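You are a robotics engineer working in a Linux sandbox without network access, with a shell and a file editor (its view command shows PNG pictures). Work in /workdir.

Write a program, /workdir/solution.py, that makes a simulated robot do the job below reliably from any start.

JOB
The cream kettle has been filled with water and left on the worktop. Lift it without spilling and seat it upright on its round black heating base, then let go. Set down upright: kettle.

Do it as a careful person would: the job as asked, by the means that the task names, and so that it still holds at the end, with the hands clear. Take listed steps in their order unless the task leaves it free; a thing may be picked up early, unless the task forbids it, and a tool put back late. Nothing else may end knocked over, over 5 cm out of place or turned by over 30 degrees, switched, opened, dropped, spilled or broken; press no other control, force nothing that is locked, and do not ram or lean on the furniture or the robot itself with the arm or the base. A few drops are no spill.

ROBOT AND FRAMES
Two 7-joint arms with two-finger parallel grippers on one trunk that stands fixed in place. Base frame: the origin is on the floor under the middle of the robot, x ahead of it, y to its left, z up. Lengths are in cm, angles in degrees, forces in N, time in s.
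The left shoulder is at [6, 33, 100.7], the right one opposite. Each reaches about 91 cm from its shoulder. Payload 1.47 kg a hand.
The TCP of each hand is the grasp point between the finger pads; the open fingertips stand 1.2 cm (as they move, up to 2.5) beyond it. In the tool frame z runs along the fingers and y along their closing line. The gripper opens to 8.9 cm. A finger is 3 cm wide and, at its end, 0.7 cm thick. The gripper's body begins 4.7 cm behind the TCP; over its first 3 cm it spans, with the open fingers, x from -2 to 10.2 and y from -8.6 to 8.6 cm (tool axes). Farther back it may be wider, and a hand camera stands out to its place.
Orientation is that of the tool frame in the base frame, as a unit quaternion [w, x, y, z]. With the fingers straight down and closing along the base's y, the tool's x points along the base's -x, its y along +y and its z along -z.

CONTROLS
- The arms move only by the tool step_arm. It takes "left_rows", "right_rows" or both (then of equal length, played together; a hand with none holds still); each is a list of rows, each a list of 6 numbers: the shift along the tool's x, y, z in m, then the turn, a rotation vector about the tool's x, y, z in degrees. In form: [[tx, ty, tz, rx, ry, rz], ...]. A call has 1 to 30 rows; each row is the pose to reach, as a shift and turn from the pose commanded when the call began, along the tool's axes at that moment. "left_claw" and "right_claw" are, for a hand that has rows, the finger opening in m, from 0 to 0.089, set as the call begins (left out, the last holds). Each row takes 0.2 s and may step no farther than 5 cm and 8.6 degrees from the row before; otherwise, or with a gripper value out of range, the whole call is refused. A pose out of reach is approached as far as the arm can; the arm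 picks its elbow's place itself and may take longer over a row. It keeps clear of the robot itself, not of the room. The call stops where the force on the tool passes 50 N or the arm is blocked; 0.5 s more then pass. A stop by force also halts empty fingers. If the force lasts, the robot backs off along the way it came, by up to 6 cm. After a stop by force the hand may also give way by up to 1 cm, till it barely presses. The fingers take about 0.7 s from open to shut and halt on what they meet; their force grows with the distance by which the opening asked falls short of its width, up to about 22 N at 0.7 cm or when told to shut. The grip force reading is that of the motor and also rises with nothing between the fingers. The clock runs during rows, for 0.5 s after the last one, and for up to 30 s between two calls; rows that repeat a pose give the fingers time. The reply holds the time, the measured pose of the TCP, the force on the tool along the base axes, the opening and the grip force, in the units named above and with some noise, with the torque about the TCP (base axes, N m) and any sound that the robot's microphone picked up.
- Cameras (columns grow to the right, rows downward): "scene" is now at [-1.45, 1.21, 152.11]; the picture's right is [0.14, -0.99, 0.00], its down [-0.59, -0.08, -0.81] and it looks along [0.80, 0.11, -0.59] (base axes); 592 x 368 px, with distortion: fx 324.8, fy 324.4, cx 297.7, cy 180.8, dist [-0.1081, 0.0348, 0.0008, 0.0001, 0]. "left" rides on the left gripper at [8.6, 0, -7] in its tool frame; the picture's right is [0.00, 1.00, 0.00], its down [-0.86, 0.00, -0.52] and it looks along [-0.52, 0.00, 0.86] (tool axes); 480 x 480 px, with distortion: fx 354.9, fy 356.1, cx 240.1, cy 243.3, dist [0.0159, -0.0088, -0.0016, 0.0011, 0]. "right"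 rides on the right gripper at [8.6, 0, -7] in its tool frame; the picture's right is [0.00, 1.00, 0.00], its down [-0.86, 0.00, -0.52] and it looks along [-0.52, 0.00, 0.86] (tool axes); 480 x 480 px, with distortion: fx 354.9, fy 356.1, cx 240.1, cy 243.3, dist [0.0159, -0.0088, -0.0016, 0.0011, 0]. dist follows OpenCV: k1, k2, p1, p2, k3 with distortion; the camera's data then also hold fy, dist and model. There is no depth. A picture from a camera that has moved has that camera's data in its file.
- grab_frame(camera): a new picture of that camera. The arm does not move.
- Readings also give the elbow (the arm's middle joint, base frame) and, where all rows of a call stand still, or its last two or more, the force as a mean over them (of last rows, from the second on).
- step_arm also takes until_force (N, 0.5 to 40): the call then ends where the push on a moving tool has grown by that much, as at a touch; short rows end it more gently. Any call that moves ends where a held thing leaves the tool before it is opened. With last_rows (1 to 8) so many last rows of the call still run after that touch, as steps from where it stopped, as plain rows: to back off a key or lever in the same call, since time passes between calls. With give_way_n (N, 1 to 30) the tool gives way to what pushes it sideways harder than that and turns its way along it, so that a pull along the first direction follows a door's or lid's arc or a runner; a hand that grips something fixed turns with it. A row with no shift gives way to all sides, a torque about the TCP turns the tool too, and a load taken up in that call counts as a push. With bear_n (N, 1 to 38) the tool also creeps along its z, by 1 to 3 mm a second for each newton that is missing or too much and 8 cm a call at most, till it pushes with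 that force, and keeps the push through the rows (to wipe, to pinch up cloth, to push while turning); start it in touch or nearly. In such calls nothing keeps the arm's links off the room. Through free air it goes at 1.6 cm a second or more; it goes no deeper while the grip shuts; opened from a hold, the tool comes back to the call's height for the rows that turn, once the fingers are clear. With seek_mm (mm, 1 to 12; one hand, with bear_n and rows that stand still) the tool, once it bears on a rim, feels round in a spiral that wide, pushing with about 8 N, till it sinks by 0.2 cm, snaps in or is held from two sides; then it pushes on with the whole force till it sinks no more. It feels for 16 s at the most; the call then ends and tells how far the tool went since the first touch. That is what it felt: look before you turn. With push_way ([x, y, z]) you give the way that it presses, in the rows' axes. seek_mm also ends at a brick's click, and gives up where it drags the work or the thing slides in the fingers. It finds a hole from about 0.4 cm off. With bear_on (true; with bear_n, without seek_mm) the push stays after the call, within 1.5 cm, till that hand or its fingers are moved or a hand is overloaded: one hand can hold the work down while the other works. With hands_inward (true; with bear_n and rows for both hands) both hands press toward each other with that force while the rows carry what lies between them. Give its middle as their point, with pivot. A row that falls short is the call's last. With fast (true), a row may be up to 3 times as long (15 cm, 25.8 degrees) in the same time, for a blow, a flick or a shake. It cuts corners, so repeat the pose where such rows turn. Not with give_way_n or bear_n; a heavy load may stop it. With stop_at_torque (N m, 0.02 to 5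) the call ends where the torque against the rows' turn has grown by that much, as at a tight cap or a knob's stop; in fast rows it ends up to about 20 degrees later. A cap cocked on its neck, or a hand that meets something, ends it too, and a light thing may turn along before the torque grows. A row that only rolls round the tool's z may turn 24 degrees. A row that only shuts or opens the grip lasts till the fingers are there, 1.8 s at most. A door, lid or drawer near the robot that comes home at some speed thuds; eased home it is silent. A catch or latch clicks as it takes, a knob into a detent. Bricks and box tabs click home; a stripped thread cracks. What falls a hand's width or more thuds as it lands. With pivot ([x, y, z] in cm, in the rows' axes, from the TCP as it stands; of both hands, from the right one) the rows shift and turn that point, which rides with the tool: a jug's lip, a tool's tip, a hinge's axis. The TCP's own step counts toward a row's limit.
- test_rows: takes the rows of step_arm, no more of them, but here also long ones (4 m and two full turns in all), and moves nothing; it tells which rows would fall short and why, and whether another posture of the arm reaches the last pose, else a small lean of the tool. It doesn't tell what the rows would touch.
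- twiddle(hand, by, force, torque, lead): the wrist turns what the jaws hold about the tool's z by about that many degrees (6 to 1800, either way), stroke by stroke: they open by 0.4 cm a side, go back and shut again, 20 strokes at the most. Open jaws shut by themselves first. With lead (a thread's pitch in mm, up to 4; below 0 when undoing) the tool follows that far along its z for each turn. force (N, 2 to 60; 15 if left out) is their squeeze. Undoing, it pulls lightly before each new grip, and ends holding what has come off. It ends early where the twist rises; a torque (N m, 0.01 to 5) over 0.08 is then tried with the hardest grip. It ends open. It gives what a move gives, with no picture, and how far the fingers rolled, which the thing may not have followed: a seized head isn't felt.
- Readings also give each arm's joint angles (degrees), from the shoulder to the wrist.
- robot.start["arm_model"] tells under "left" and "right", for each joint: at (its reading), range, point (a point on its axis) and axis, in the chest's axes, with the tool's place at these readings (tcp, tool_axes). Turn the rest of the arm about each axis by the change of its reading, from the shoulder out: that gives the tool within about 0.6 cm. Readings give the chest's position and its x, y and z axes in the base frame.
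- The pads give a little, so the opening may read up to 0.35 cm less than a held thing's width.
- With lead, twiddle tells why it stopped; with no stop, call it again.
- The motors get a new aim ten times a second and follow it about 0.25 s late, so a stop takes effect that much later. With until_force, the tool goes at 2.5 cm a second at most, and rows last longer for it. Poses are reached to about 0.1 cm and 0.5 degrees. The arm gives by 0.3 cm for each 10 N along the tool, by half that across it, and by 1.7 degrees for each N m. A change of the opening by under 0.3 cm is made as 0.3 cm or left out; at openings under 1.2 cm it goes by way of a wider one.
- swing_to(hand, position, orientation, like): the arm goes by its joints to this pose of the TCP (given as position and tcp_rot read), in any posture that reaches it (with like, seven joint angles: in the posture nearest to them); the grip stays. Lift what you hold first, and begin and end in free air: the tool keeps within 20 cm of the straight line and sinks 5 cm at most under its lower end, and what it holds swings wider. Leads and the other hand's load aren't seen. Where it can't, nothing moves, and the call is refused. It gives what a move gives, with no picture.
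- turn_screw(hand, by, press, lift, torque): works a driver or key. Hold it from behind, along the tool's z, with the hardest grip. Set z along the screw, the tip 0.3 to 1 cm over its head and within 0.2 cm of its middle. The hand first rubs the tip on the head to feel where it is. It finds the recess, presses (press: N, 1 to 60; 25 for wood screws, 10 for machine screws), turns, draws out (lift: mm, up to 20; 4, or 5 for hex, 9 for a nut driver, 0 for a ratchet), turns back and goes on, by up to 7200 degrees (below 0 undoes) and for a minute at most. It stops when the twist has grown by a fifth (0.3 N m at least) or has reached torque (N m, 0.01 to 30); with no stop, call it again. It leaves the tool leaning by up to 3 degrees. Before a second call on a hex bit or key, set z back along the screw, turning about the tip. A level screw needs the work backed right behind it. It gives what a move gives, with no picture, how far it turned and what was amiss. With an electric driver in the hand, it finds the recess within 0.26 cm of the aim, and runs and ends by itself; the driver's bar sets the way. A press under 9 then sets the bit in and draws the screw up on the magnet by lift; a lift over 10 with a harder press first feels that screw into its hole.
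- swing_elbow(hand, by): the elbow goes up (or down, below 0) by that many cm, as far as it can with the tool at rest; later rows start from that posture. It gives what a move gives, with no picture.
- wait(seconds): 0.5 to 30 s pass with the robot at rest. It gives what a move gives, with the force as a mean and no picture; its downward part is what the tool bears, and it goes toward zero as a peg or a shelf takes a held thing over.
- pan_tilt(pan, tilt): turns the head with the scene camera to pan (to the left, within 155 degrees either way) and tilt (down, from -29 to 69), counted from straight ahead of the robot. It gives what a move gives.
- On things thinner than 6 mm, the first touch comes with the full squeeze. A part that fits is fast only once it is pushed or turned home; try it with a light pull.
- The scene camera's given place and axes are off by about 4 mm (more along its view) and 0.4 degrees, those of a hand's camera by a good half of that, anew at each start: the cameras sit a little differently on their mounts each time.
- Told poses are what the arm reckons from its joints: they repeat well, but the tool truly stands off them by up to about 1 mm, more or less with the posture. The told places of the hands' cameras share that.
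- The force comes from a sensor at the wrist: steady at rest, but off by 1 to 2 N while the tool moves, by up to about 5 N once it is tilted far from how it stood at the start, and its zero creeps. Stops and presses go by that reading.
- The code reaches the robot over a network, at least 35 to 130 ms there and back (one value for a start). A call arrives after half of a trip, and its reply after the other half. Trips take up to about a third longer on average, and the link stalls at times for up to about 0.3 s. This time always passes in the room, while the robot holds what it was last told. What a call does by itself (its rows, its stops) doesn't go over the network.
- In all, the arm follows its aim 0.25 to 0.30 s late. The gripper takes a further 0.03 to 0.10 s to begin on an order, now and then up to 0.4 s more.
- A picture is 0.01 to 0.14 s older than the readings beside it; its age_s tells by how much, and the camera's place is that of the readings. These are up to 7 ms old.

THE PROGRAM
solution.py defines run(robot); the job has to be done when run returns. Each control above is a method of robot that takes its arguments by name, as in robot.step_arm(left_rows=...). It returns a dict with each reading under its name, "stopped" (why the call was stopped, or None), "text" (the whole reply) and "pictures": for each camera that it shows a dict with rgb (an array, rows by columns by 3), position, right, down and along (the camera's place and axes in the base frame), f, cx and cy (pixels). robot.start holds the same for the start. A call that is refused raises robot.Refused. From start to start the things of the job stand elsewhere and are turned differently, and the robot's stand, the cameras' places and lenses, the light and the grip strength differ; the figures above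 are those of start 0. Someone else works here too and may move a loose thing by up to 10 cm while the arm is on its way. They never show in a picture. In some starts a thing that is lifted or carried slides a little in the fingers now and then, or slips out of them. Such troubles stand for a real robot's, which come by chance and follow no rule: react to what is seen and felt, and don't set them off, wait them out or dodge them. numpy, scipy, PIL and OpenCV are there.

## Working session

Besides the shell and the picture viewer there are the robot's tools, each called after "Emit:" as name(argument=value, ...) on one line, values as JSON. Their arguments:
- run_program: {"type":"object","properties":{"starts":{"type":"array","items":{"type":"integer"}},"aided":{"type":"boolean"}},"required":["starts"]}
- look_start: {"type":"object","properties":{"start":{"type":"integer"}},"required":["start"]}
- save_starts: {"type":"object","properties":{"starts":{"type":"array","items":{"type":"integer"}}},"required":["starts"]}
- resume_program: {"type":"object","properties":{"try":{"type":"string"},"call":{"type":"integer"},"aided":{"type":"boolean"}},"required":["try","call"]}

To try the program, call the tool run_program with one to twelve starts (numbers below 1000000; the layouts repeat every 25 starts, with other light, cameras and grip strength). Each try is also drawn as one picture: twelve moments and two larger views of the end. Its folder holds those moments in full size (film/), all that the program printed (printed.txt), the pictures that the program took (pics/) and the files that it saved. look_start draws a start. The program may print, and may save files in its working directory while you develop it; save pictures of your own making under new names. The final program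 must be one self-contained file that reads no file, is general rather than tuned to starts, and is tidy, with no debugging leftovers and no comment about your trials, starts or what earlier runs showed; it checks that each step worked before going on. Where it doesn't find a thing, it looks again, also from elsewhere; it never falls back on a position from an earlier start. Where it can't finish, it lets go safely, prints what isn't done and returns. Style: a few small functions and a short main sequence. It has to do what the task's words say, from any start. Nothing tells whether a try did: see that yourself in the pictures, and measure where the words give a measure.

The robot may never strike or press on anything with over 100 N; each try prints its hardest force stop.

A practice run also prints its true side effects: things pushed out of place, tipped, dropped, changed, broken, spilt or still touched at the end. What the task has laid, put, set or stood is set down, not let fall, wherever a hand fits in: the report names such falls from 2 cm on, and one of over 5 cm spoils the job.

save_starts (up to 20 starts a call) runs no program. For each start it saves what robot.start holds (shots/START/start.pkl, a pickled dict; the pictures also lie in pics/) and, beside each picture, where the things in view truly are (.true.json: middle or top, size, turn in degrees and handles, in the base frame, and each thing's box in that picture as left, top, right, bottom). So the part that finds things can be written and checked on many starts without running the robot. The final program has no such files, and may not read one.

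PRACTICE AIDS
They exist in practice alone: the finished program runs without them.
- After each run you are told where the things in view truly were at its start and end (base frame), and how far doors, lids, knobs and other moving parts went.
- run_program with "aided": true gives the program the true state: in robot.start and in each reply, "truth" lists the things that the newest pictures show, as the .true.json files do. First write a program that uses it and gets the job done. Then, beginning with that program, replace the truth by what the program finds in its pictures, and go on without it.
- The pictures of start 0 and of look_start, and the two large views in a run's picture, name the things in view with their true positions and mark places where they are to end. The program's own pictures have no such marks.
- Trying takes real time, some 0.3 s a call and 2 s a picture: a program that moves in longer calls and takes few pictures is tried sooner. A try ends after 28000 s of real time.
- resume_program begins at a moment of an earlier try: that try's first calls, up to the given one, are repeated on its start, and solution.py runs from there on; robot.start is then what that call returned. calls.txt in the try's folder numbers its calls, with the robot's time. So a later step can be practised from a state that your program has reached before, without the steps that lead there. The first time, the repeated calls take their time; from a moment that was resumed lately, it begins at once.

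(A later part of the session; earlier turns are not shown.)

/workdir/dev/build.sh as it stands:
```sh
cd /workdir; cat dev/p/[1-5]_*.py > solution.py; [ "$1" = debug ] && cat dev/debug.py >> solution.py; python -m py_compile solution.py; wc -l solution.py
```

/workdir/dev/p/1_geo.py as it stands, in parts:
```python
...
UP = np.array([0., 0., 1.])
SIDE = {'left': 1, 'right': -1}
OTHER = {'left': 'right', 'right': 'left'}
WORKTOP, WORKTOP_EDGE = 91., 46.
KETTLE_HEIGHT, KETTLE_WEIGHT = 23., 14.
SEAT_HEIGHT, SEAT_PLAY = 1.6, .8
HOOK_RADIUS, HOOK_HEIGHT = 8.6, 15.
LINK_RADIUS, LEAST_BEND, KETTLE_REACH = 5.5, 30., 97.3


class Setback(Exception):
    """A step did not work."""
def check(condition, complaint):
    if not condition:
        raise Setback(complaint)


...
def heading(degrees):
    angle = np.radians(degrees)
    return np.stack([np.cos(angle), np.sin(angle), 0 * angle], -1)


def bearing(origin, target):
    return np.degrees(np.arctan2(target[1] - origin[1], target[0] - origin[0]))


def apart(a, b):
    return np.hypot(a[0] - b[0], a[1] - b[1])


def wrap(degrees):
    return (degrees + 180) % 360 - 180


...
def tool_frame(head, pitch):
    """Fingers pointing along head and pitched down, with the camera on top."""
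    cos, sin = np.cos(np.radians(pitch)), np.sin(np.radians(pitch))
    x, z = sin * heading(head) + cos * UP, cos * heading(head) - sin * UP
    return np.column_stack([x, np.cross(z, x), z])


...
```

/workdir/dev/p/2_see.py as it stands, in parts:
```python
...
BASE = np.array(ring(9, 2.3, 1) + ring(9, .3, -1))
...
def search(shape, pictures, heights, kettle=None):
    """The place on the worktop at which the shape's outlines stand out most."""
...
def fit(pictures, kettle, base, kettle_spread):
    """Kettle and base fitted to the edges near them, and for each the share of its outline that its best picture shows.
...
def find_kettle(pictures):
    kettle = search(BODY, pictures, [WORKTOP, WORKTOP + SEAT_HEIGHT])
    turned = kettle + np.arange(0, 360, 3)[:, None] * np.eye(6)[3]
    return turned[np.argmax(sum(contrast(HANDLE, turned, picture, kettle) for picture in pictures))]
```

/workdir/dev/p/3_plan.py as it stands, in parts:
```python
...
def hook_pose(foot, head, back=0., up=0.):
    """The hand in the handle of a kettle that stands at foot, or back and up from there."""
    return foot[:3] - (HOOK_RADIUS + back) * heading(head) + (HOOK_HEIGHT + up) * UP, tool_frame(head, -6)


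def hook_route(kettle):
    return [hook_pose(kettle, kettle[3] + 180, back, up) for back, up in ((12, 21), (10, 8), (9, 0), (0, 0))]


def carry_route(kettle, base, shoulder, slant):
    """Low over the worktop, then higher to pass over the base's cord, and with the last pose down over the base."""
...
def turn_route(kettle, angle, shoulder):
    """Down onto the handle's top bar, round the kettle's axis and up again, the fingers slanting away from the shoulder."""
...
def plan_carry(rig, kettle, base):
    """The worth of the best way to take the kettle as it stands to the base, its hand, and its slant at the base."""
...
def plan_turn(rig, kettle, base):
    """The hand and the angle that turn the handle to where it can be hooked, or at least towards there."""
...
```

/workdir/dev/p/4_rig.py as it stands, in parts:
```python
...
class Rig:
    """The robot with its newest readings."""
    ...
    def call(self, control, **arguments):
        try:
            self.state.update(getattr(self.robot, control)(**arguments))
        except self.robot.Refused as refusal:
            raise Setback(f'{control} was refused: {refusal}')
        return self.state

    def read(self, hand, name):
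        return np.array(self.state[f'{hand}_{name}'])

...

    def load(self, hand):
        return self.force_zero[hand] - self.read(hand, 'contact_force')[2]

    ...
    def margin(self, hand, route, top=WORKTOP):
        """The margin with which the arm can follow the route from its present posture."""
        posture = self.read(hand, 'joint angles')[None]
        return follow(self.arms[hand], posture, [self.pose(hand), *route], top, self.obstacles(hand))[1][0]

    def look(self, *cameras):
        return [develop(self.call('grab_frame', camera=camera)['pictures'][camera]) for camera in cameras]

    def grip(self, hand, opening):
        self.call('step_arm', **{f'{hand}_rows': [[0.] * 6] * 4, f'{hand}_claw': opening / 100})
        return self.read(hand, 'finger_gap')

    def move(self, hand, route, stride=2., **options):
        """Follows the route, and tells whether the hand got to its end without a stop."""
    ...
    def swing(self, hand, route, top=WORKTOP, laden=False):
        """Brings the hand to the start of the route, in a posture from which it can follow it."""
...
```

View /tmp/z.png

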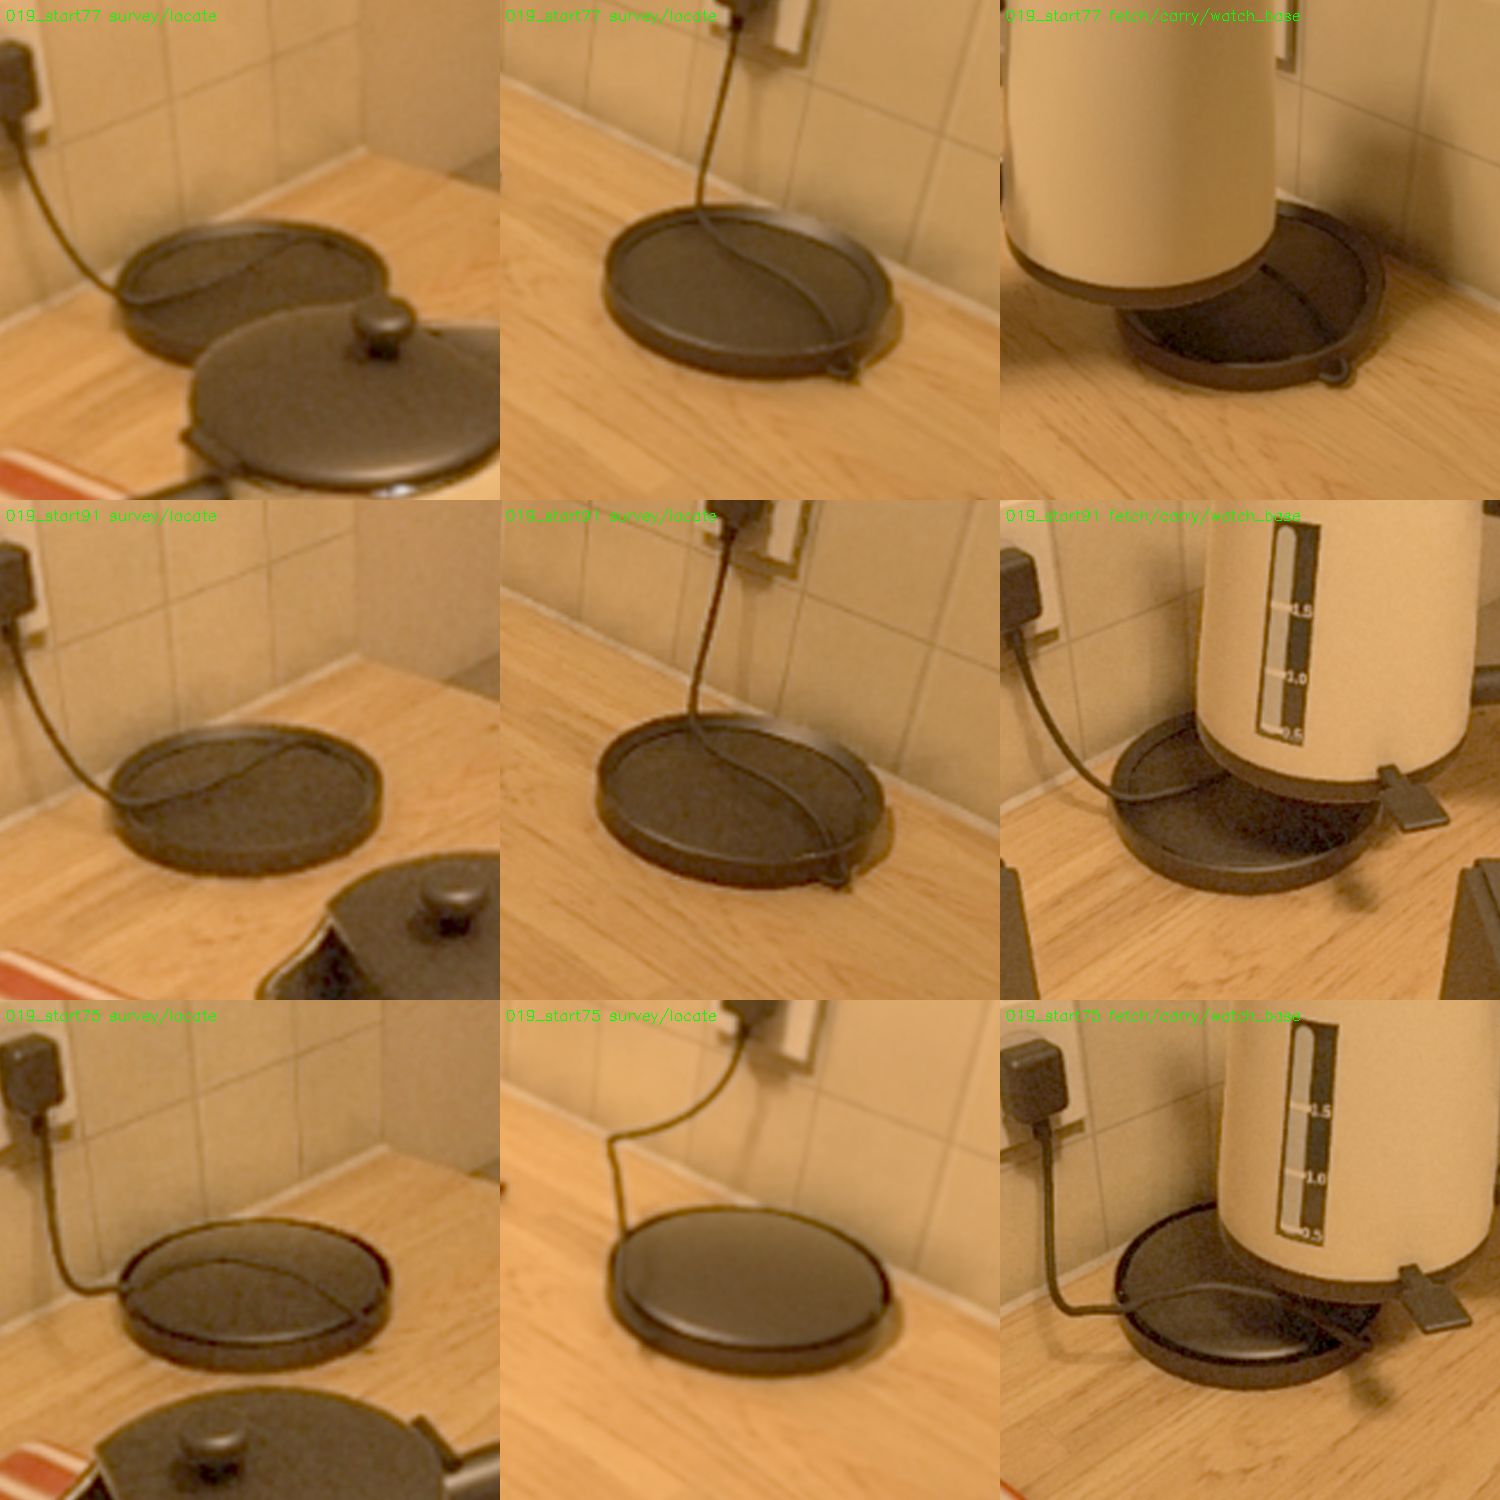

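```bash
cd /workdir; for s in 75 86 87 76 93 85; do echo == $s; grep -A9 "SEE fetch/carry/watch_base" runs/019_start$s/trace.txt | cut -c1-200 | grep -v "rise"; done
```

```text
== 75
   SEE fetch/carry/watch_base k [92.0, -1.1, 99.0, 210.8, -0.1, 0.3] b [98.2, 1.1, 91.0] sup [0.87, 0.92] off [-6.2, -2.19, 8.03]
57.3 fetch/carry/shift/move right p=[90.9, -3.8, 108.2] hd=32 F=[0.8, -0.7, -8.7] load=9.2 gap=1.23 q=[27, 68, -28, 34, 151, 25, -124] fk=0.04 stopped in row 7 (right hand): the arm was blocked; the c
58.6 fetch/seat/set_down/shift/move right p=[90.8, -3.8, 108.1] hd=32 F=[2.6, -0.7, -4.5] load=5.0 gap=1.23 q=[27, 67, -28, 35, 152, 26, -126] fk=0.08 stopped in row 4 (right hand): the force on the t
59.4 fetch/seat/set_down/shift/move right p=[90.8, -3.8, 108.1] hd=32 F=[2.8, -1.3, -2.9] load=3.4 gap=1.23 q=[27, 67, -28, 35, 151, 26, -125] fk=0.05 
60.1 fetch/seat/set_down/shift/move right p=[90.8, -3.8, 108.1] hd=32 F=[3.1, -1.0, 0.3] load=0.2 gap=1.23 q=[27, 67, -28, 35, 152, 26, -126] fk=0.07 
   SEE fetch/seat/locate k [98.1, 1.0, 93.2, 210.9, 0.3, -0.0] b [98.4, 1.1, 91.0] sup [0.87, 0.89] off [-0.26, -0.14, 2.25]
64.2 fetch/let_go/grip right p=[90.8, -3.8, 108.1] hd=32 F=[0.6, -0.5, 0.5] load=0.0 gap=6.04 q=[27, 67, -28, 35, 151, 26, -125] fk=0.05 
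65.9 fetch/let_go/shift/move right p=[83.2, -8.5, 106.8] hd=32 F=[0.6, -0.7, 0.5] load=0.0 gap=6.04 q=[34, 40, -26, 82, 155, 44, -142] fk=0.14 
   SEE locate k [98.1, 0.8, 93.2, 210.7, -0.2, -0.0] b [98.3, 1.0, 91.0] sup [0.89, 0.95] off [-0.25, -0.22, 2.26]
== 86
   SEE fetch/carry/watch_base k [92.6, -2.1, 99.5, 212.2, -0.4, 0.8] b [98.2, -0.3, 91.0] sup [0.83, 0.93] off [-5.54, -1.8, 8.52]
93.0 fetch/carry/shift/move right p=[91.0, -5.0, 107.7] hd=31 F=[-0.1, -0.8, -10.1] load=10.6 gap=1.22 q=[29, 67, -33, 38, 154, 27, -124] fk=0.16 stopped in row 8 (right hand): the arm was blocked; th
94.5 fetch/seat/set_down/shift/move right p=[91.0, -4.9, 107.4] hd=31 F=[1.2, -0.4, -4.9] load=5.4 gap=1.22 q=[29, 66, -32, 39, 156, 28, -127] fk=0.10 stopped in row 5 (right hand): the force on the t
95.3 fetch/seat/set_down/shift/move right p=[91.0, -4.9, 107.4] hd=31 F=[1.4, -0.9, -3.1] load=3.6 gap=1.22 q=[29, 67, -32, 38, 156, 28, -127] fk=0.06 
96.1 fetch/seat/set_down/shift/move right p=[91.0, -4.9, 107.3] hd=31 F=[2.5, -0.8, 0.9] load=-0.4 gap=1.22 q=[29, 66, -32, 39, 156, 28, -127] fk=0.10 
   SEE fetch/seat/locate k [98.5, 0.0, 92.4, 211.5, 0.5, 0.1] b [98.2, -0.2, 91.0] sup [0.83, 0.78] off [0.37, 0.22, 1.47]
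101.2 fetch/let_go/grip right p=[91.0, -5.0, 106.6] hd=31 F=[-0.2, -0.2, 0.4] load=0.1 gap=5.98 q=[28, 67, -32, 38, 154, 27, -125] fk=0.06 
102.8 fetch/let_go/shift/move right p=[83.4, -9.6, 105.3] hd=31 F=[0.2, -0.2, 0.0] load=0.5 gap=5.98 q=[37, 42, -32, 84, 158, 46, -141] fk=0.09 
   SEE locate k [98.4, -0.1, 92.4, 211.5, 0.0, -0.0] b [97.9, -0.3, 91.0] sup [0.93, 0.89] off [0.43, 0.14, 1.47]
== 87
   SEE fetch/carry/watch_base k [92.6, -2.3, 99.2, 211.8, 0.2, -0.4] b [97.9, -0.4, 91.0] sup [0.85, 0.88] off [-5.3, -1.9, 8.17]
55.5 fetch/carry/shift/move right p=[90.8, -5.3, 107.5] hd=31 F=[0.1, -0.4, -9.6] load=9.7 gap=1.29 q=[30, 65, -33, 42, 155, 28, -126] fk=0.10 stopped in row 7 (right hand): the arm was blocked; the c
56.8 fetch/seat/set_down/shift/move right p=[90.7, -5.2, 107.5] hd=31 F=[-0.4, -1.4, -4.8] load=4.9 gap=1.29 q=[30, 65, -33, 42, 156, 28, -126] fk=0.06 stopped in row 4 (right hand): the force on the 
57.6 fetch/seat/set_down/shift/move right p=[90.7, -5.1, 107.5] hd=31 F=[0.3, -1.3, -3.0] load=3.1 gap=1.29 q=[30, 64, -33, 42, 155, 29, -126] fk=0.08 
58.4 fetch/seat/set_down/shift/move right p=[90.7, -5.1, 107.5] hd=31 F=[-1.1, -1.2, 1.6] load=-1.5 gap=1.29 q=[30, 65, -33, 42, 155, 29, -126] fk=0.10 
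   SEE fetch/seat/locate k [98.2, -0.4, 92.7, 211.4, 0.3, 0.0] b [98.1, -0.4, 91.0] sup [0.87, 0.87] off [0.05, -0.01, 1.69]
63.5 fetch/let_go/grip right p=[90.6, -5.2, 106.7] hd=31 F=[-1.0, -0.1, 0.2] load=-0.1 gap=6.05 q=[30, 65, -33, 43, 154, 29, -126] fk=0.05 
65.2 fetch/let_go/shift/move right p=[83.0, -9.7, 105.5] hd=31 F=[-0.9, 0.0, -0.2] load=0.3 gap=6.05 q=[38, 41, -33, 85, 157, 46, -141] fk=0.02 
   SEE locate k [98.1, -0.5, 92.7, 211.5, -0.0, -0.1] b [98.0, -0.4, 91.0] sup [0.92, 0.92] off [0.08, -0.1, 1.69]
== 76
   SEE fetch/carry/watch_base k [91.2, -7.3, 98.9, 208.9, 0.2, 0.1] b [96.7, -6.3, 90.9] sup [0.83, 0.82] off [-5.49, -0.96, 7.99]
91.2 fetch/carry/shift/move right p=[88.9, -10.7, 110.5] hd=29 F=[0.6, -0.3, -14.1] load=13.8 gap=1.28 q=[21, 48, -14, 60, 148, 30, -139] fk=0.08 
94.7 fetch/seat/set_down/shift/move right p=[88.8, -10.7, 108.1] hd=29 F=[-2.2, -1.2, -5.4] load=5.1 gap=1.28 q=[21, 49, -14, 62, 152, 34, -144] fk=0.07 stopped in row 14 (right hand): the force on th
95.6 fetch/seat/set_down/shift/move right p=[88.8, -10.7, 108.1] hd=29 F=[-0.7, -1.3, -5.2] load=4.9 gap=1.28 q=[21, 49, -14, 62, 152, 34, -144] fk=0.06 
96.4 fetch/seat/set_down/shift/move right p=[88.8, -10.6, 108.0] hd=29 F=[-2.6, -1.9, -1.8] load=1.5 gap=1.28 q=[21, 49, -14, 62, 153, 35, -144] fk=0.07 
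   SEE fetch/seat/locate k [96.8, -6.2, 92.9, 208.5, 0.2, -0.0] b [96.4, -6.0, 91.0] sup [0.82, 0.89] off [0.49, -0.16, 1.9]
101.6 fetch/let_go/grip right p=[88.9, -10.6, 107.2] hd=29 F=[0.3, 0.0, -0.4] load=0.1 gap=6.0 q=[21, 50, -14, 62, 152, 35, -144] fk=0.10 
103.3 fetch/let_go/shift/move right p=[81.1, -14.9, 105.8] hd=29 F=[0.4, 0.0, -0.3] load=0.0 gap=6.0 q=[21, 32, -14, 94, 154, 48, -152] fk=0.04 
   SEE locate k [97.0, -6.5, 92.7, 206.2, 3.5, 2.0] b [96.7, -6.3, 91.0] sup [0.96, 0.89] off [0.31, -0.25, 1.76]
== 93
   SEE fetch/carry/watch_base k [93.4, -6.8, 99.3, 208.9, 0.3, -0.4] b [98.4, -5.5, 91.0] sup [0.85, 0.95] off [-4.98, -1.27, 8.31]
86.0 fetch/carry/shift/move right p=[90.4, -9.9, 109.6] hd=29 F=[2.3, -2.7, -15.5] load=15.2 gap=1.27 q=[29, 57, -32, 53, 153, 32, -128] fk=0.15 
89.8 fetch/seat/set_down/shift/move right p=[90.3, -9.8, 107.3] hd=29 F=[2.0, -4.7, -6.1] load=5.8 gap=1.27 q=[29, 57, -31, 56, 158, 35, -133] fk=0.08 stopped in row 16 (right hand): the force on the 
90.6 fetch/seat/set_down/shift/move right p=[90.3, -9.8, 107.3] hd=29 F=[0.5, -5.4, -3.3] load=3.0 gap=1.27 q=[29, 57, -31, 55, 157, 35, -133] fk=0.10 
91.4 fetch/seat/set_down/shift/move right p=[90.3, -9.8, 107.3] hd=29 F=[0.3, -5.7, -2.4] load=2.1 gap=1.27 q=[29, 57, -31, 55, 158, 35, -133] fk=0.02 
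   SEE fetch/seat/locate k [98.5, -5.4, 92.6, 209.1, 0.2, -1.0] b [98.4, -5.4, 91.0] sup [0.86, 0.79] off [0.1, 0.02, 1.62]
96.6 fetch/let_go/grip right p=[90.2, -9.7, 106.6] hd=29 F=[1.4, -3.5, -1.8] load=1.5 gap=6.03 q=[29, 58, -31, 56, 158, 36, -133] fk=0.11 
98.2 fetch/let_go/shift/move right p=[82.4, -14.0, 105.1] hd=29 F=[2.0, -3.0, -1.7] load=1.4 gap=6.03 q=[35, 38, -32, 91, 158, 51, -144] fk=0.07 
   SEE locate k [98.2, -5.6, 92.5, 209.2, -0.3, -0.3] b [98.2, -5.5, 91.0] sup [0.93, 0.89] off [-0.05, -0.08, 1.54]
== 85
   SEE fetch/carry/watch_base k [93.3, 6.4, 99.2, 150.5, -0.8, 0.0] b [98.2, 5.0, 90.9] sup [0.82, 0.83] off [-4.96, 1.48, 8.21]
90.2 fetch/carry/shift/move left p=[90.5, 9.1, 109.0] hd=-29 F=[0.4, 0.0, -14.5] load=13.8 gap=1.28 q=[29, 58, -30, 51, 152, 30, -128] fk=0.06 
94.0 fetch/seat/set_down/shift/move left p=[90.4, 9.1, 107.4] hd=-29 F=[0.7, 1.5, -5.4] load=4.7 gap=1.28 q=[28, 58, -30, 53, 156, 33, -132] fk=0.08 stopped in row 16 (left hand): the force on the too
94.8 fetch/seat/set_down/shift/move left p=[90.4, 9.1, 107.4] hd=-29 F=[0.4, 2.2, -2.9] load=2.2 gap=1.28 q=[28, 58, -30, 53, 156, 33, -133] fk=0.06 
   SEE fetch/seat/locate k [98.4, 4.7, 92.5, 150.8, -0.4, -0.3] b [98.4, 4.7, 91.0] sup [0.92, 0.77] off [0.01, 0.01, 1.59]
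100.3 fetch/let_go/grip left p=[90.4, 9.1, 106.6] hd=-29 F=[0.6, 0.0, -1.1] load=0.4 gap=5.99 q=[28, 58, -29, 54, 156, 34, -133] fk=0.13 
102.1 fetch/let_go/shift/move left p=[82.7, 13.4, 105.4] hd=-29 F=[0.9, 0.2, -0.6] load=-0.1 gap=5.99 q=[34, 38, -30, 90, 158, 49, -144] fk=0.12 
   SEE locate k [98.2, 4.9, 92.5, 150.6, -0.2, -0.1] b [98.3, 4.8, 91.0] sup [0.93, 0.9] off [-0.05, 0.06, 1.57]
```

```bash
cd /workdir; grep -l "seat/grip" runs/*/trace.txt; grep -l "seat/shift" runs/*/trace.txt; cp -r dev/p dev/p_v1; cat > dev/p/5_job.py <<'E'
# The job

def rise(rig, hand):
    """Takes the hand up and a little towards its shoulder."""
    position, shoulder = rig.pose(hand)[0], rig.arms[hand].shoulder
    rig.shift(hand, np.array([*.2 * (shoulder - position)[:2], TRAVEL_HEIGHT - position[2]]), 3)


def locate(rig):
    """The standing kettle and the base, as all three cameras show them."""
    pictures = rig.look('scene', 'left', 'right')
    kettle = find_kettle(pictures)
    leeway = STANDING if kettle[2] == WORKTOP else RAISED
    kettle, base, support = fit(pictures, kettle, search(BASE, pictures, [WORKTOP], kettle), leeway)
    check(support[0] > SURE, 'the kettle is not in sight')
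    check(support[1] > SURE, 'the base is not in sight')
    return kettle, base


def survey(rig):
    """Finds kettle and base with the hands at the sides of the worktop, and from other places if that fails."""
    for x, y, z, pan in VIEWPOINTS:
        poses = {hand: (np.array([x, 10. + y * side, z]), tool_frame(-(y + 3) * side, z - 120)) for hand, side in SIDE.items()}
        astray = [hand for hand in SIDE if np.linalg.norm(rig.pose(hand)[0] - poses[hand][0]) > 1]
        for hand in astray:
            rise(rig, hand)
        for hand in astray:
            rig.swing(hand, [poses[hand]])
        rig.call('pan_tilt', pan=pan, tilt=38)
        try:
            return locate(rig)
        except Setback as setback:
            print(f'Looking again: {setback}.')
    raise Setback('the kettle and its base were not found')


def confirm(rig, kettle, base):
    """The kettle's place as seen from close by, provided that it still stands there."""
    now, _, support = fit(rig.look('scene', 'left', 'right'), kettle, base, STANDING)
    check(support[0] > SURE and apart(now, kettle) < 2 and abs(wrap(now[3] - kettle[3])) < 8, 'the kettle has moved')
    return now


def is_seated(kettle, base):
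    return apart(kettle, base) < SEAT_PLAY and 1 < kettle[2] - WORKTOP < 3 and np.hypot(*kettle[4:]) < 6


def set_down(rig, hand):
    """Lowers the hand till it no longer bears the kettle."""
    if rig.load(hand) > 9:
        rig.shift(hand, -9 * UP, .3, until_force=float(rig.load(hand) - 4))
    for _ in range(6):
        if rig.load(hand) < 3:
            break
        rig.shift(hand, -.05 * rig.load(hand) * UP)


def let_go(rig, hand):
    set_down(rig, hand)
    rig.grip(hand, OPEN)
    rig.shift(hand, -9 * rig.pose(hand)[1][:, 2])


def turn_handle(rig, kettle, base):
    """Turns the standing kettle by the top bar of its handle."""
    hand, angle = plan_turn(rig, kettle, base)
    route = turn_route(kettle, angle, rig.arms[hand].shoulder)
    rig.swing(hand, route, WORKTOP + 20)
    rig.grip(hand, OPEN)
    check(rig.move(hand, route[1:2], 1, until_force=5), 'the hand touched something over the kettle')
    shift = confirm(rig, kettle, base)[:3] - kettle[:3]
    route = [(position + shift, frame) for position, frame in route]
    rig.tare(hand)
    try:
        check(rig.move(hand, route[1:3], 1, until_force=5), 'the fingers touched something over the handle')
        check(1.8 < rig.grip(hand, 0) < 3.5, 'the fingers missed the handle')
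        check(rig.move(hand, route[3:-2], 1.5), 'the kettle could not be turned')
    finally:
        let_go(rig, hand)


def hook(rig, hand, kettle):
    """Feels for the handle with the palm and shuts the fingers behind it."""
    head = kettle[3] + 180
    check(rig.move(hand, [hook_pose(kettle, head, back) for back in (9, 2)], 1, until_force=3), 'the fingers touched something')
    check(not rig.move(hand, [hook_pose(kettle, head, -1.5)], .2, until_force=3), 'the handle was not felt')
    rig.shift(hand, -.2 * heading(head))
    check(.7 < rig.grip(hand, 0) < 1.6, 'the fingers did not shut behind the handle')


def holds_kettle(rig, hand):
    return rig.load(hand) > .6 * KETTLE_WEIGHT and .7 < rig.read(hand, 'finger_gap') < 2


def watch_base(rig, hand, base):
    """The hanging kettle and the base, as the free hand sees them from close by."""
    watcher, (position, frame) = OTHER[hand], rig.pose(hand)
    head = bearing([0, 0], frame[:, 2])
    kettle = np.array([*position + HOOK_RADIUS * heading(head) - HOOK_HEIGHT * UP, head + 180, 0, 0])
    for swerve, height in ((25, 118), (10, 124), (35, 124)):
        side = bearing(base, rig.arms[watcher].shoulder) - swerve * SIDE[watcher]
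        pose = np.array([*base[:2], height]) + 38 * heading(side), tool_frame(side + 180, height - 113)
        if rig.margin(watcher, [pose]) > 0:
            check(rig.move(watcher, [pose], 4), 'the free hand was stopped')
        pictures = rig.look(watcher, 'scene')
        *places, support = fit(pictures, kettle, search(BASE, pictures, [WORKTOP], kettle), HANGING)
        if min(support) > SURE:
            return places
    raise Setback('the kettle and its base were not seen together')


def reach_out(rig, hand, by, stride):
    """Shifts the hand, stopping a little short where the arm would be overstretched."""
    position, frame = rig.pose(hand)
    outward = heading(bearing(rig.arms[hand].shoulder, position))
    goals = (position + by - short * outward for short in np.arange(0, 3, .15))
    goal = next((goal for goal in goals if rig.margin(hand, [(goal, frame)]) > .25), None)
    check(goal is not None, 'the base is out of reach')
    rig.move(hand, [(goal, frame)], stride)
    check(apart(rig.pose(hand)[0], goal) < 1.5, 'the hand did not get over the base')


def carry(rig, hand, route, base):
    """Brings the kettle just over the base, or else back to where it stood."""
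    passed = []
    try:
        for pose in route[:-1]:
            check(rig.move(hand, [pose], 2 if passed else .7), 'the carrying hand was stopped')
            check(holds_kettle(rig, hand), 'the kettle does not hang fast')
            passed.append(pose)
        kettle, base = watch_base(rig, hand, base)
        reach_out(rig, hand, base[:3] + 4.5 * UP - kettle[:3], 1)
    except Setback:
        if rig.load(hand) > KETTLE_WEIGHT / 2:
            rig.move(hand, passed[::-1])
        raise


def seat(rig, hand):
    """Sets the kettle down, and moves it over till it stands in the middle of the base."""
    for _ in range(3):
        set_down(rig, hand)
        kettle, base = locate(rig)
        if is_seated(kettle, base):
            return
        rig.shift(hand, 1.5 * UP, .5)
        reach_out(rig, hand, (base - kettle)[:3] * [1, 1, 0], .5)


def fetch(rig, hand, slant, kettle, base):
    """Takes the kettle by its handle to the base and leaves it there."""
    shoulder = rig.arms[hand].shoulder
    rig.swing(hand, hook_route(kettle) + carry_route(kettle, base, shoulder, slant), laden=True)
    rig.grip(hand, OPEN)
    kettle = confirm(rig, kettle, base)
    check(rig.move(hand, hook_route(kettle)[1:3], 1, until_force=5), 'the hand touched something behind the kettle')
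    kettle = confirm(rig, kettle, base)
    rig.tare(hand)
    try:
        hook(rig, hand, kettle)
        kettle[:2] = (rig.pose(hand)[0] - HOOK_RADIUS * heading(kettle[3]))[:2]
        carry(rig, hand, carry_route(kettle, base, shoulder, slant), base)
        seat(rig, hand)
    finally:
        let_go(rig, hand)
    rise(rig, hand)


def run(robot):
    rig, turning, trouble = Rig(robot), False, 'it was not reached'
    for _ in range(8):
        try:
            kettle, base = survey(rig)
            if not is_seated(kettle, base):
                worth, hand, slant = plan_carry(rig, kettle, base)
                turning = worth < (FAIR_WORTH if turning else GOOD_WORTH)
                if turning:
                    turn_handle(rig, kettle, base)
                    continue
                fetch(rig, hand, slant, kettle, base)
                check(is_seated(*locate(rig)), 'the kettle is not in the middle of its base')
            print('Done: the kettle stands on its base.')
            return
        except Setback as setback:
            trouble = setback
            print(f'Setback: {trouble}.')
    print(f'Not done: the kettle is not seated on its base ({trouble}).')
E
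python3 - <<'E'
def sub(f,a,b):
    s=open(f).read(); assert s.count(a)==1,(f,a,s.count(a)); open(f,'w').write(s.replace(a,b))
sub('dev/p/1_geo.py',"""WORKTOP, WORKTOP_EDGE = 91., 46.
KETTLE_HEIGHT, KETTLE_WEIGHT = 23., 14.
SEAT_HEIGHT, SEAT_PLAY = 1.6, .8
HOOK_RADIUS, HOOK_HEIGHT = 8.6, 15.
LINK_RADIUS, LEAST_BEND, KETTLE_REACH = 5.5, 30., 97.3
""","""
WORKTOP, WORKTOP_EDGE = 91., 46.      # the worktop's height and the x of its front edge
KETTLE_HEIGHT, KETTLE_WEIGHT = 23., 14.
SEAT_HEIGHT, SEAT_PLAY = 1.6, .8      # the floor of the base's dish, and the kettle's play in it
HOOK_RADIUS, HOOK_HEIGHT = 8.6, 15.   # the TCP in the handle, from the kettle's foot
KETTLE_REACH = 97.3                   # from a shoulder to the axis of a kettle held at arm's length
LINK_RADIUS, LEAST_BEND = 5.5, 30.    # the arm's thickness, and how near the elbow may come to straight
TRAVEL_HEIGHT, OPEN = 130., 6.        # a hand's height on its way, and its opening round the handle
GOOD_WORTH, FAIR_WORTH = .55, .3      # the worth of a carry that spares turning the handle, and turning it again
SURE = .58                            # the share of its outline that a thing must show
VIEWPOINTS = (40, 48, 128, 8), (48, 42, 134, 0), (42, 34, 134, 16)  # the hands' x, spread and z; the head's pan
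STANDING, RAISED, HANGING = [3, 3, .1, 15, .5, .5], [3, 3, .6, 15, 3, 3], [1, 1, .4, 5, 2, 2]  # leeway of a kettle's place
""")
sub('dev/p/4_rig.py',"""    def load(self, hand):
""","""    def tare(self, hand):
        self.force_zero[hand] = self.read(hand, 'contact_force')[2]

    def load(self, hand):
""")
E
sh dev/build.sh debug
```

```text
682 solution.py
```

Emit:
run_program(starts=[116,103,105,107,108,109,113,117,119,100,102,111])

```text
start 116: the program ran to its end; ended at 104 s after 60 calls; force stops 0; side effects: none; picture: runs/020_start116/film.png
truly, at the start (base frame, cm): kettle middle [57.8, 25.5, 100.8], turned -119.0 degrees; kettle base middle [98.2, -0.4, 92.1], turned 162.0 degrees; kettle lid middle [59.2, 27.9, 110.9], turned to -0.0 degrees (shut 0.0, open 82.0); kettle switch middle [48.2, 28.1, 93.2], turned to -0.0 degrees (shut 0.0, open 14.0)
truly, at the end (base frame, cm): kettle middle [94.9, -1.7, 102.8], turned -148.0 degrees; kettle base middle [98.2, -0.4, 92.1], turned 162.0 degrees; folded tea towel middle [88.0, 28.0, 91.8], turned -84.0 degrees; kettle switch middle [88.4, 5.0, 94.5], turned to 0.0 degrees (shut 0.0, open 14.0); kettle lid middle [96.4, 0.0, 113.0], turned to -0.0 degrees (shut 0.0, open 82.0); washing-up liquid middle [99.0, 43.0, 102.2], turned -75.0 degrees; kettle base plug middle [107.8, 10.0, 107.0], turned -90.0 degrees; kettle base cord middle [100.7, 1.9, 94.8]
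truly, parts that move: kettle lid turns from 0 (shut) to 82 (open) degrees: -0 at the start, -0 to -0 on the way, -0 at the end; kettle switch turns from 0 (shut) to 14 (open) degrees: -0 at the start, -0 to -0 on the way, 0 at the end
Done: the kettle stands on its base.

start 103: the program ran to its end; ended at 106 s after 59 calls; force stops 0; side effects: none; picture: runs/020_start103/film.png
truly, at the start (base frame, cm): kettle middle [58.5, 23.5, 100.8], turned 38.0 degrees; kettle base middle [98.1, 4.6, 92.1], turned -108.0 degrees; kettle lid middle [56.2, 21.9, 110.9], turned to -0.0 degrees (shut 0.0, open 82.0); kettle switch middle [66.3, 17.4, 93.2], turned to -0.0 degrees (shut 0.0, open 14.0)
truly, at the end (base frame, cm): kettle middle [95.9, 6.2, 102.4], turned 150.0 degrees; kettle base middle [98.1, 4.6, 92.1], turned -108.0 degrees; kettle lid middle [98.3, 4.7, 112.5], turned to -0.0 degrees (shut 0.0, open 82.0)
truly, parts that move: kettle lid turns from 0 (shut) to 82 (open) degrees: -0 at the start, -0 to -0 on the way, -0 at the end; kettle switch turns from 0 (shut) to 14 (open) degrees: -0 at the start, -0 to -0 on the way, 0 at the end
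Done: the kettle stands on its base.

start 105: the program ran to its end; ended at 109 s after 59 calls; force stops 0; side effects: none; picture: runs/020_start105/film.png
truly, at the start (base frame, cm): kettle middle [60.5, 10.1, 100.8], turned -38.0 degrees; kettle base middle [98.2, -5.4, 92.1], turned 2.0 degrees; kettle lid middle [58.3, 11.8, 110.9], turned to -0.0 degrees (shut 0.0, open 82.0); kettle switch middle [56.5, 1.0, 93.2], turned to -0.0 degrees (shut 0.0, open 14.0)
truly, at the end (base frame, cm): kettle middle [95.6, -6.9, 102.4], turned -150.0 degrees; kettle base middle [98.2, -5.4, 92.1], turned 2.0 degrees; folded tea towel middle [88.0, 23.0, 91.8], turned -84.0 degrees; washing-up liquid middle [99.0, 38.0, 102.2], turned -75.0 degrees; kettle switch middle [88.7, 0.3, 94.8], turned to 0.0 degrees (shut 0.0, open 14.0); kettle lid middle [98.1, -5.5, 112.5], turned to -0.0 degrees (shut 0.0, open 82.0); kettle base cord middle [100.4, 9.0, 95.5]; kettle base plug middle [107.8, 5.0, 107.0], turned -90.0 degrees
truly, parts that move: kettle lid turns from 0 (shut) to 82 (open) degrees: -0 at the start, -0 to -0 on the way, -0 at the end; kettle switch turns from 0 (shut) to 14 (open) degrees: -0 at the start, -0 to -0 on the way, 0 at the end
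Done: the kettle stands on its base.

start 107: the program ran to its end; ended at 65 s after 42 calls; force stops 0; side effects: none; picture: runs/020_start107/film.png
truly, at the start (base frame, cm): kettle middle [65.0, -13.9, 100.8], turned -101.0 degrees; kettle base middle [93.2, -21.5, 92.1], turned 0.0 degrees; kettle switch middle [55.1, -14.4, 93.2], turned to -0.0 degrees (shut 0.0, open 14.0); kettle lid middle [65.6, -11.1, 110.9], turned to -0.0 degrees (shut 0.0, open 82.0)
truly, at the end (base frame, cm): kettle middle [90.5, -22.5, 102.4], turned -160.0 degrees; kettle base middle [93.2, -21.5, 92.1], turned 0.0 degrees; folded tea towel middle [93.0, 23.0, 91.8], turned -84.0 degrees; kettle lid middle [93.2, -21.6, 112.5], turned to -0.0 degrees (shut 0.0, open 82.0); kettle switch middle [85.0, -14.2, 94.8], turned to 0.0 degrees (shut 0.0, open 14.0); kettle base cord middle [101.2, -1.4, 95.6]; kettle base plug middle [112.8, 5.0, 107.0], turned -90.0 degrees
truly, parts that move: kettle switch turns from 0 (shut) to 14 (open) degrees: -0 at the start, -0 to -0 on the way, 0 at the end; kettle lid turns from 0 (shut) to 82 (open) degrees: -0 at the start, -0 to -0 on the way, -0 at the end
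Done: the kettle stands on its base.

start 108: the program ran to its end; ended at 65 s after 42 calls; force stops 0; side effects: none; picture: runs/020_start108/film.png
truly, at the start (base frame, cm): kettle middle [60.2, 15.1, 100.8], turned -86.0 degrees; kettle base middle [80.7, -7.8, 92.1], turned -94.0 degrees; kettle lid middle [60.1, 17.9, 110.9], turned to -0.0 degrees (shut 0.0, open 82.0); kettle switch middle [50.7, 12.1, 93.2], turned to -0.0 degrees (shut 0.0, open 14.0)
truly, at the end (base frame, cm): kettle middle [78.3, -9.7, 102.4], turned -142.0 degrees; kettle base middle [80.7, -7.8, 92.1], turned -95.0 degrees; kettle lid middle [80.5, -8.0, 112.5], turned to -0.0 degrees (shut 0.0, open 82.0); kettle switch middle [70.5, -3.5, 94.8], turned to 0.0 degrees (shut 0.0, open 14.0); folded tea towel middle [88.0, 28.0, 91.8], turned -84.0 degrees
truly, parts that move: kettle lid turns from 0 (shut) to 82 (open) degrees: -0 at the start, -0 to -0 on the way, -0 at the end; kettle switch turns from 0 (shut) to 14 (open) degrees: -0 at the start, -0 to -0 on the way, 0 at the end
Done: the kettle stands on its base.

start 109: the program ran to its end; ended at 109 s after 60 calls; force stops 0; side effects: none; picture: runs/020_start109/film.png
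truly, at the start (base frame, cm): kettle middle [61.8, 37.7, 100.8], turned -143.0 degrees; kettle base middle [98.2, 4.6, 92.1], turned -139.0 degrees; kettle switch middle [54.1, 44.0, 93.2], turned to -0.0 degrees (shut 0.0, open 14.0)
truly, at the end (base frame, cm): kettle middle [95.6, 6.2, 102.4], turned 150.0 degrees; kettle base middle [98.2, 4.6, 92.1], turned -139.0 degrees; kettle lid middle [98.0, 4.8, 112.5], turned to -0.0 degrees (shut 0.0, open 82.0)
truly, parts that move: kettle switch turns from 0 (shut) to 14 (open) degrees: -0 at the start, -0 to -0 on the way, 0 at the end; kettle lid turns from 0 (shut) to 82 (open) degrees: -0 at the start, -0 to -0 on the way, -0 at the end
Done: the kettle stands on its base.

start 113: the program ran to its end; ended at 110 s after 60 calls; force stops 0; side effects: none; picture: runs/020_start113/film.png
truly, at the start (base frame, cm): kettle middle [61.8, 27.0, 100.8], turned 87.0 degrees; kettle base middle [86.2, -8.2, 92.1], turned -55.0 degrees
truly, at the end (base frame, cm): kettle middle [84.6, -5.9, 102.4], turned 132.0 degrees; kettle base middle [86.2, -8.2, 92.1], turned -55.0 degrees; kettle lid middle [86.5, -8.0, 112.5], turned to -0.0 degrees (shut 0.0, open 82.0)
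truly, parts that move: kettle lid turns from 0 (shut) to 82 (open) degrees: -0 at the start, -0 to -0 on the way, -0 at the end; kettle switch turns from 0 (shut) to 14 (open) degrees: -0 at the start, -0 to -0 on the way, 0 at the end
Done: the kettle stands on its base.

start 117: the program ran to its end; ended at 116 s after 59 calls; force stops 0; side effects: none; picture: runs/020_start117/film.png
truly, at the start (base frame, cm): kettle middle [62.1, 3.7, 100.8], turned 13.0 degrees; kettle base middle [88.0, -12.9, 92.1], turned -4.0 degrees; kettle lid middle [59.3, 3.1, 110.9], turned to -0.0 degrees (shut 0.0, open 82.0); kettle switch middle [66.6, -5.1, 93.2], turned to -0.0 degrees (shut 0.0, open 14.0)
truly, at the end (base frame, cm): kettle middle [86.3, -10.5, 102.4], turned 130.0 degrees; kettle base middle [88.0, -12.9, 92.1], turned -4.0 degrees; kettle lid middle [88.0, -12.7, 112.5], turned to -0.0 degrees (shut 0.0, open 82.0)
truly, parts that move: kettle lid turns from 0 (shut) to 82 (open) degrees: -0 at the start, -0 to -0 on the way, -0 at the end; kettle switch turns from 0 (shut) to 14 (open) degrees: -0 at the start, -0 to -0 on the way, 0 at the end
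Done: the kettle stands on its base.

start 119: the program ran to its end; ended at 68 s after 42 calls; force stops 0; side effects: none; picture: runs/020_start119/film.png
truly, at the start (base frame, cm): kettle middle [63.4, 8.7, 100.8], turned -92.0 degrees; kettle base middle [98.2, -5.4, 92.1], turned 26.0 degrees; kettle lid middle [63.5, 11.5, 110.9], turned to -0.0 degrees (shut 0.0, open 82.0); kettle switch middle [53.7, 6.6, 93.2], turned to -0.0 degrees (shut 0.0, open 14.0)
truly, at the end (base frame, cm): kettle middle [95.7, -6.9, 102.4], turned -151.0 degrees; kettle base middle [98.2, -5.4, 92.1], turned 26.0 degrees; folded tea towel middle [88.0, 23.0, 91.8], turned -84.0 degrees; washing-up liquid middle [99.0, 38.0, 102.2], turned -75.0 degrees; kettle switch middle [88.9, 0.4, 94.8], turned to 0.0 degrees (shut 0.0, open 14.0); kettle base cord middle [97.9, 7.4, 96.4]; kettle lid middle [98.2, -5.5, 112.5], turned to -0.0 degrees (shut 0.0, open 82.0); kettle base plug middle [107.8, 5.0, 107.0], turned -90.0 degrees
truly, parts that move: kettle lid turns from 0 (shut) to 82 (open) degrees: -0 at the start, -0 to -0 on the way, -0 at the end; kettle switch turns from 0 (shut) to 14 (open) degrees: -0 at the start, -0 to -0 on the way, 0 at the end
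Done: the kettle stands on its base.

start 100: the program ran to its end; ended at 72 s after 43 calls; force stops 0; side effects: none; picture: runs/020_start100/film.png
truly, at the start (base frame, cm): kettle middle [62.5, 33.0, 100.8], turned -117.0 degrees; kettle base middle [98.8, 0.8, 92.1], turned -85.0 degrees
truly, at the end (base frame, cm): kettle middle [95.8, -1.0, 103.1], turned -148.0 degrees; kettle base middle [98.8, 0.8, 92.1], turned -85.0 degrees; folded tea towel middle [88.0, 28.0, 91.8], turned -84.0 degrees; kettle switch middle [88.6, 5.9, 95.5], turned to 0.0 degrees (shut 0.0, open 14.0); washing-up liquid middle [99.0, 43.0, 102.2], turned -75.0 degrees; kettle base cord middle [97.1, 8.6, 97.7]; kettle lid middle [98.2, 0.5, 113.2], turned to -0.0 degrees (shut 0.0, open 82.0); kettle base plug middle [107.8, 10.0, 107.0], turned -90.0 degrees
truly, parts that move: kettle lid turns from 0 (shut) to 82 (open) degrees: -0 at the start, -0 to -0 on the way, -0 at the end; kettle switch turns from 0 (shut) to 14 (open) degrees: -0 at the start, -0 to -0 on the way, 0 at the end
Done: the kettle stands on its base.

start 102: the program ran to its end; ended at 110 s after 61 calls; force stops 0; side effects: none; picture: runs/020_start102/film.png
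truly, at the start (base frame, cm): kettle middle [65.6, 31.7, 100.8], turned 78.0 degrees; kettle base middle [98.2, -0.4, 92.1], turned 162.0 degrees; kettle lid middle [65.0, 28.9, 110.9], turned to -0.0 degrees (shut 0.0, open 82.0)
truly, at the end (base frame, cm): kettle middle [95.4, 1.5, 102.7], turned 148.0 degrees; kettle base middle [98.5, -0.8, 92.1], turned 163.0 degrees; kettle lid middle [96.8, 0.2, 113.0], turned to -0.0 degrees (shut 0.0, open 82.0)
truly, parts that move: kettle lid turns from 0 (shut) to 82 (open) degrees: -0 at the start, -0 to -0 on the way, -0 at the end; kettle switch turns from 0 (shut) to 14 (open) degrees: -0 at the start, -0 to -0 on the way, 0 at the end
Done: the kettle stands on its base.

start 111: the program ran to its end; ended at 99 s after 59 calls; force stops 0; side effects: none; picture: runs/020_start111/film.png
truly, at the start (base frame, cm): kettle middle [62.3, 14.8, 100.8], turned -47.0 degrees; kettle base middle [98.1, -0.4, 92.1], turned -88.0 degrees; kettle lid middle [60.5, 16.9, 110.9], turned to -0.0 degrees (shut 0.0, open 82.0); kettle switch middle [56.8, 6.5, 93.2], turned to -0.0 degrees (shut 0.0, open 14.0)
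truly, at the end (base frame, cm): kettle middle [95.8, -1.8, 102.4], turned -149.0 degrees; kettle base middle [98.1, -0.4, 92.1], turned -88.0 degrees; folded tea towel middle [88.0, 28.0, 91.8], turned -84.0 degrees; kettle switch middle [88.8, 5.2, 94.8], turned to 0.0 degrees (shut 0.0, open 14.0); washing-up liquid middle [99.0, 43.0, 102.2], turned -75.0 degrees; kettle lid middle [98.3, -0.4, 112.5], turned to -0.0 degrees (shut 0.0, open 82.0); kettle base plug middle [107.8, 10.0, 107.0], turned -90.0 degrees
truly, parts that move: kettle lid turns from 0 (shut) to 82 (open) degrees: -0 at the start, -0 to -0 on the way, -0 at the end; kettle switch turns from 0 (shut) to 14 (open) degrees: -0 at the start, -0 to -0 on the way, 0 at the end
Done: the kettle stands on its base.
```

```bash
cd /workdir; python3 dev/brief.py 020; cat > dev/inject.py <<'E'
LAY={0:(64,36,243),1:(62,32,293),2:(65,29,78),3:(56,22,38),4:(66,15,200),5:(58,12,322),6:(59,8,18),7:(66,-11,260),8:(60,19,274),9:(64,40,217),10:(62,22,185),11:(60,17,313),12:(60,27,244),13:(61,24,87),14:(57,27,58),15:(60,38,215),16:(59,28,240),17:(59,3,13),18:(57,16,295),19:(63,12,269)}
FAULT={}
ST={'lay':None,'done':False,'legs':0}
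def fault(kind):
    f=FAULT.get(ST['lay'])
    return f[1] if f and f[0]==kind and not ST['done'] else None
_survey=survey
def survey(rig):
    k,b=_survey(rig)
    if ST['lay'] is None:
        ST['lay']=min(LAY,key=lambda l:apart(LAY[l],k)+abs(wrap(LAY[l][2]-k[3]))/3); print('fault',ST['lay'],FAULT.get(ST['lay']))
    if (f:=fault('kettle')): k[:2]+=f; ST['done']=True
    if (f:=fault('base')): b[:2]+=f
    return k,b
_watch=watch_base
def watch_base(*a):
    k,b=_watch(*a)
    if (f:=fault('aim')): b[:2]+=f; ST['done']=True
    if fault('base'): ST['done']=True
    return k,b
_holds=holds_kettle
def holds_kettle(rig,hand):
    ST['legs']+=1
    if fault('drop')==ST['legs']: ST['done']=True; rig.grip(hand,4.5)
    return _holds(rig,hand)
E
sh dev/build.sh debug; cat dev/inject.py >> solution.py; cat >> solution.py <<'E'
FAULT.update({12:('aim',(-1.6,0)),19:('aim',(0,1.6)),8:('aim',(2.5,-1)),3:('aim',(-1.2,-1.2)),7:('drop',2),13:('drop',5),5:('drop',6),10:('kettle',(6,6)),0:('kettle',(-2,-3)),17:('base',(-7,7)),18:('base',(-3,-9)),4:('base',(7,-7))})
E
```

```text
020_start100 L0 71.6s gap 1.28-1.31 | S k(64,36,243) b(99,1)[0.88, 1.0] P0.63r12 seat[-0.4, -0.06, 2.28] t0 END[-0.37, -0.18, 2.31] t0
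020_start102 L2 110.2s gap 1.25-1.25 | S k(65,29,79) b(98,-0)[0.79, 1.0] P-infr20 Tl45 S k(64,29,117) b(98,-0)[0.84, 1.0] P0.67l-12 seat[0.38, 0.38, 2.22] t1 END[0.19, 0.37, 2.3] t5
020_start103 L3 105.5s gap 1.25-1.25 | S k(56,22,38) b(98,5)[0.93, 1.0] P-infl-7 Tl75 S k(55,21,98) b(98,5)[0.84, 1.0] P0.83l-12 seat[0.3, -0.09, 1.55] t1 END[0.27, -0.09, 1.66] t0
020_start105 L5 108.5s gap 1.29-1.29 | S k(58,12,322) b(98,-5)[0.84, 1.0] P-infr20 Tl-60 S k(56,12,279) b(98,-5)[0.86, 1.0] P0.80r12 seat[0.17, 0.09, 1.74] t1 END[0.09, 0.01, 1.64] t1
020_start107 L7 65.2s gap 1.25-1.27 | S k(66,-11,260) b(93,-21)[0.78, 0.93] P0.98r12 seat[0.19, 0.09, 1.38] t0 END[0.24, 0.05, 1.42] t0
020_start108 L8 65.0s gap 1.28-1.28 | S k(60,18,274) b(80,-8)[0.89, 0.93] P0.97r20 seat[0.04, 0.06, 1.65] t1 END[-0.04, -0.01, 1.54] t0
020_start109 L9 108.6s gap 1.29-1.29 | S k(64,40,217) b(98,5)[0.91, 0.98] P-infl-7 Tl-90 S k(64,39,123) b(98,5)[0.86, 0.98] P0.75l-12 seat[0.12, 0.06, 1.58] t1 END[-0.02, 0.03, 1.6] t0
020_start111 L11 98.6s gap 1.24-1.28 | S k(60,17,313) b(98,0)[0.88, 0.98] P-infr20 Tl-45 S k(58,17,284) b(98,0)[0.87, 0.98] P0.68r12 !!STOP fetch/carry/reach_out/movestopped in row 7 (right hand): the arm was blocked; the comm seat[0.22, 0.16, 1.59] t0 END[0.2, 0.17, 1.66] t0
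020_start113 L13 110.0s gap 1.28-1.28 | S k(62,24,86) b(86,-8)[0.9, 0.95] P-infr20 Tl30 S k(61,24,111) b(86,-8)[0.92, 0.95] P0.99l-20 seat[0.27, 0.02, 1.6] t0 END[0.34, -0.01, 1.65] t0
020_start116 L16 103.5s gap 1.23-1.29 | S k(60,28,241) b(99,0)[0.91, 1.0] P0.54r12 Tl15 S k(59,28,262) b(99,0)[0.9, 1.0] P0.68r12 seat[0.22, -0.01, 2.35] t1 END[0.04, -0.04, 2.27] t5
020_start117 L17 115.4s gap 1.25-1.27 | S k(59,3,13) b(88,-13)[0.9, 0.93] P-infr20 Tl90 S k(58,3,91) b(88,-13)[0.89, 0.93] P0.97l-20 seat[0.14, -0.12, 1.59] t0 END[0.24, -0.01, 1.53] t0
020_start119 L19 67.6s gap 1.32-1.32 | S k(64,12,269) b(98,-5)[0.85, 0.95] P0.81r12 seat[0.2, 0.03, 1.56] t0 END[0.17, 0.03, 1.58] t0
682 solution.py
```

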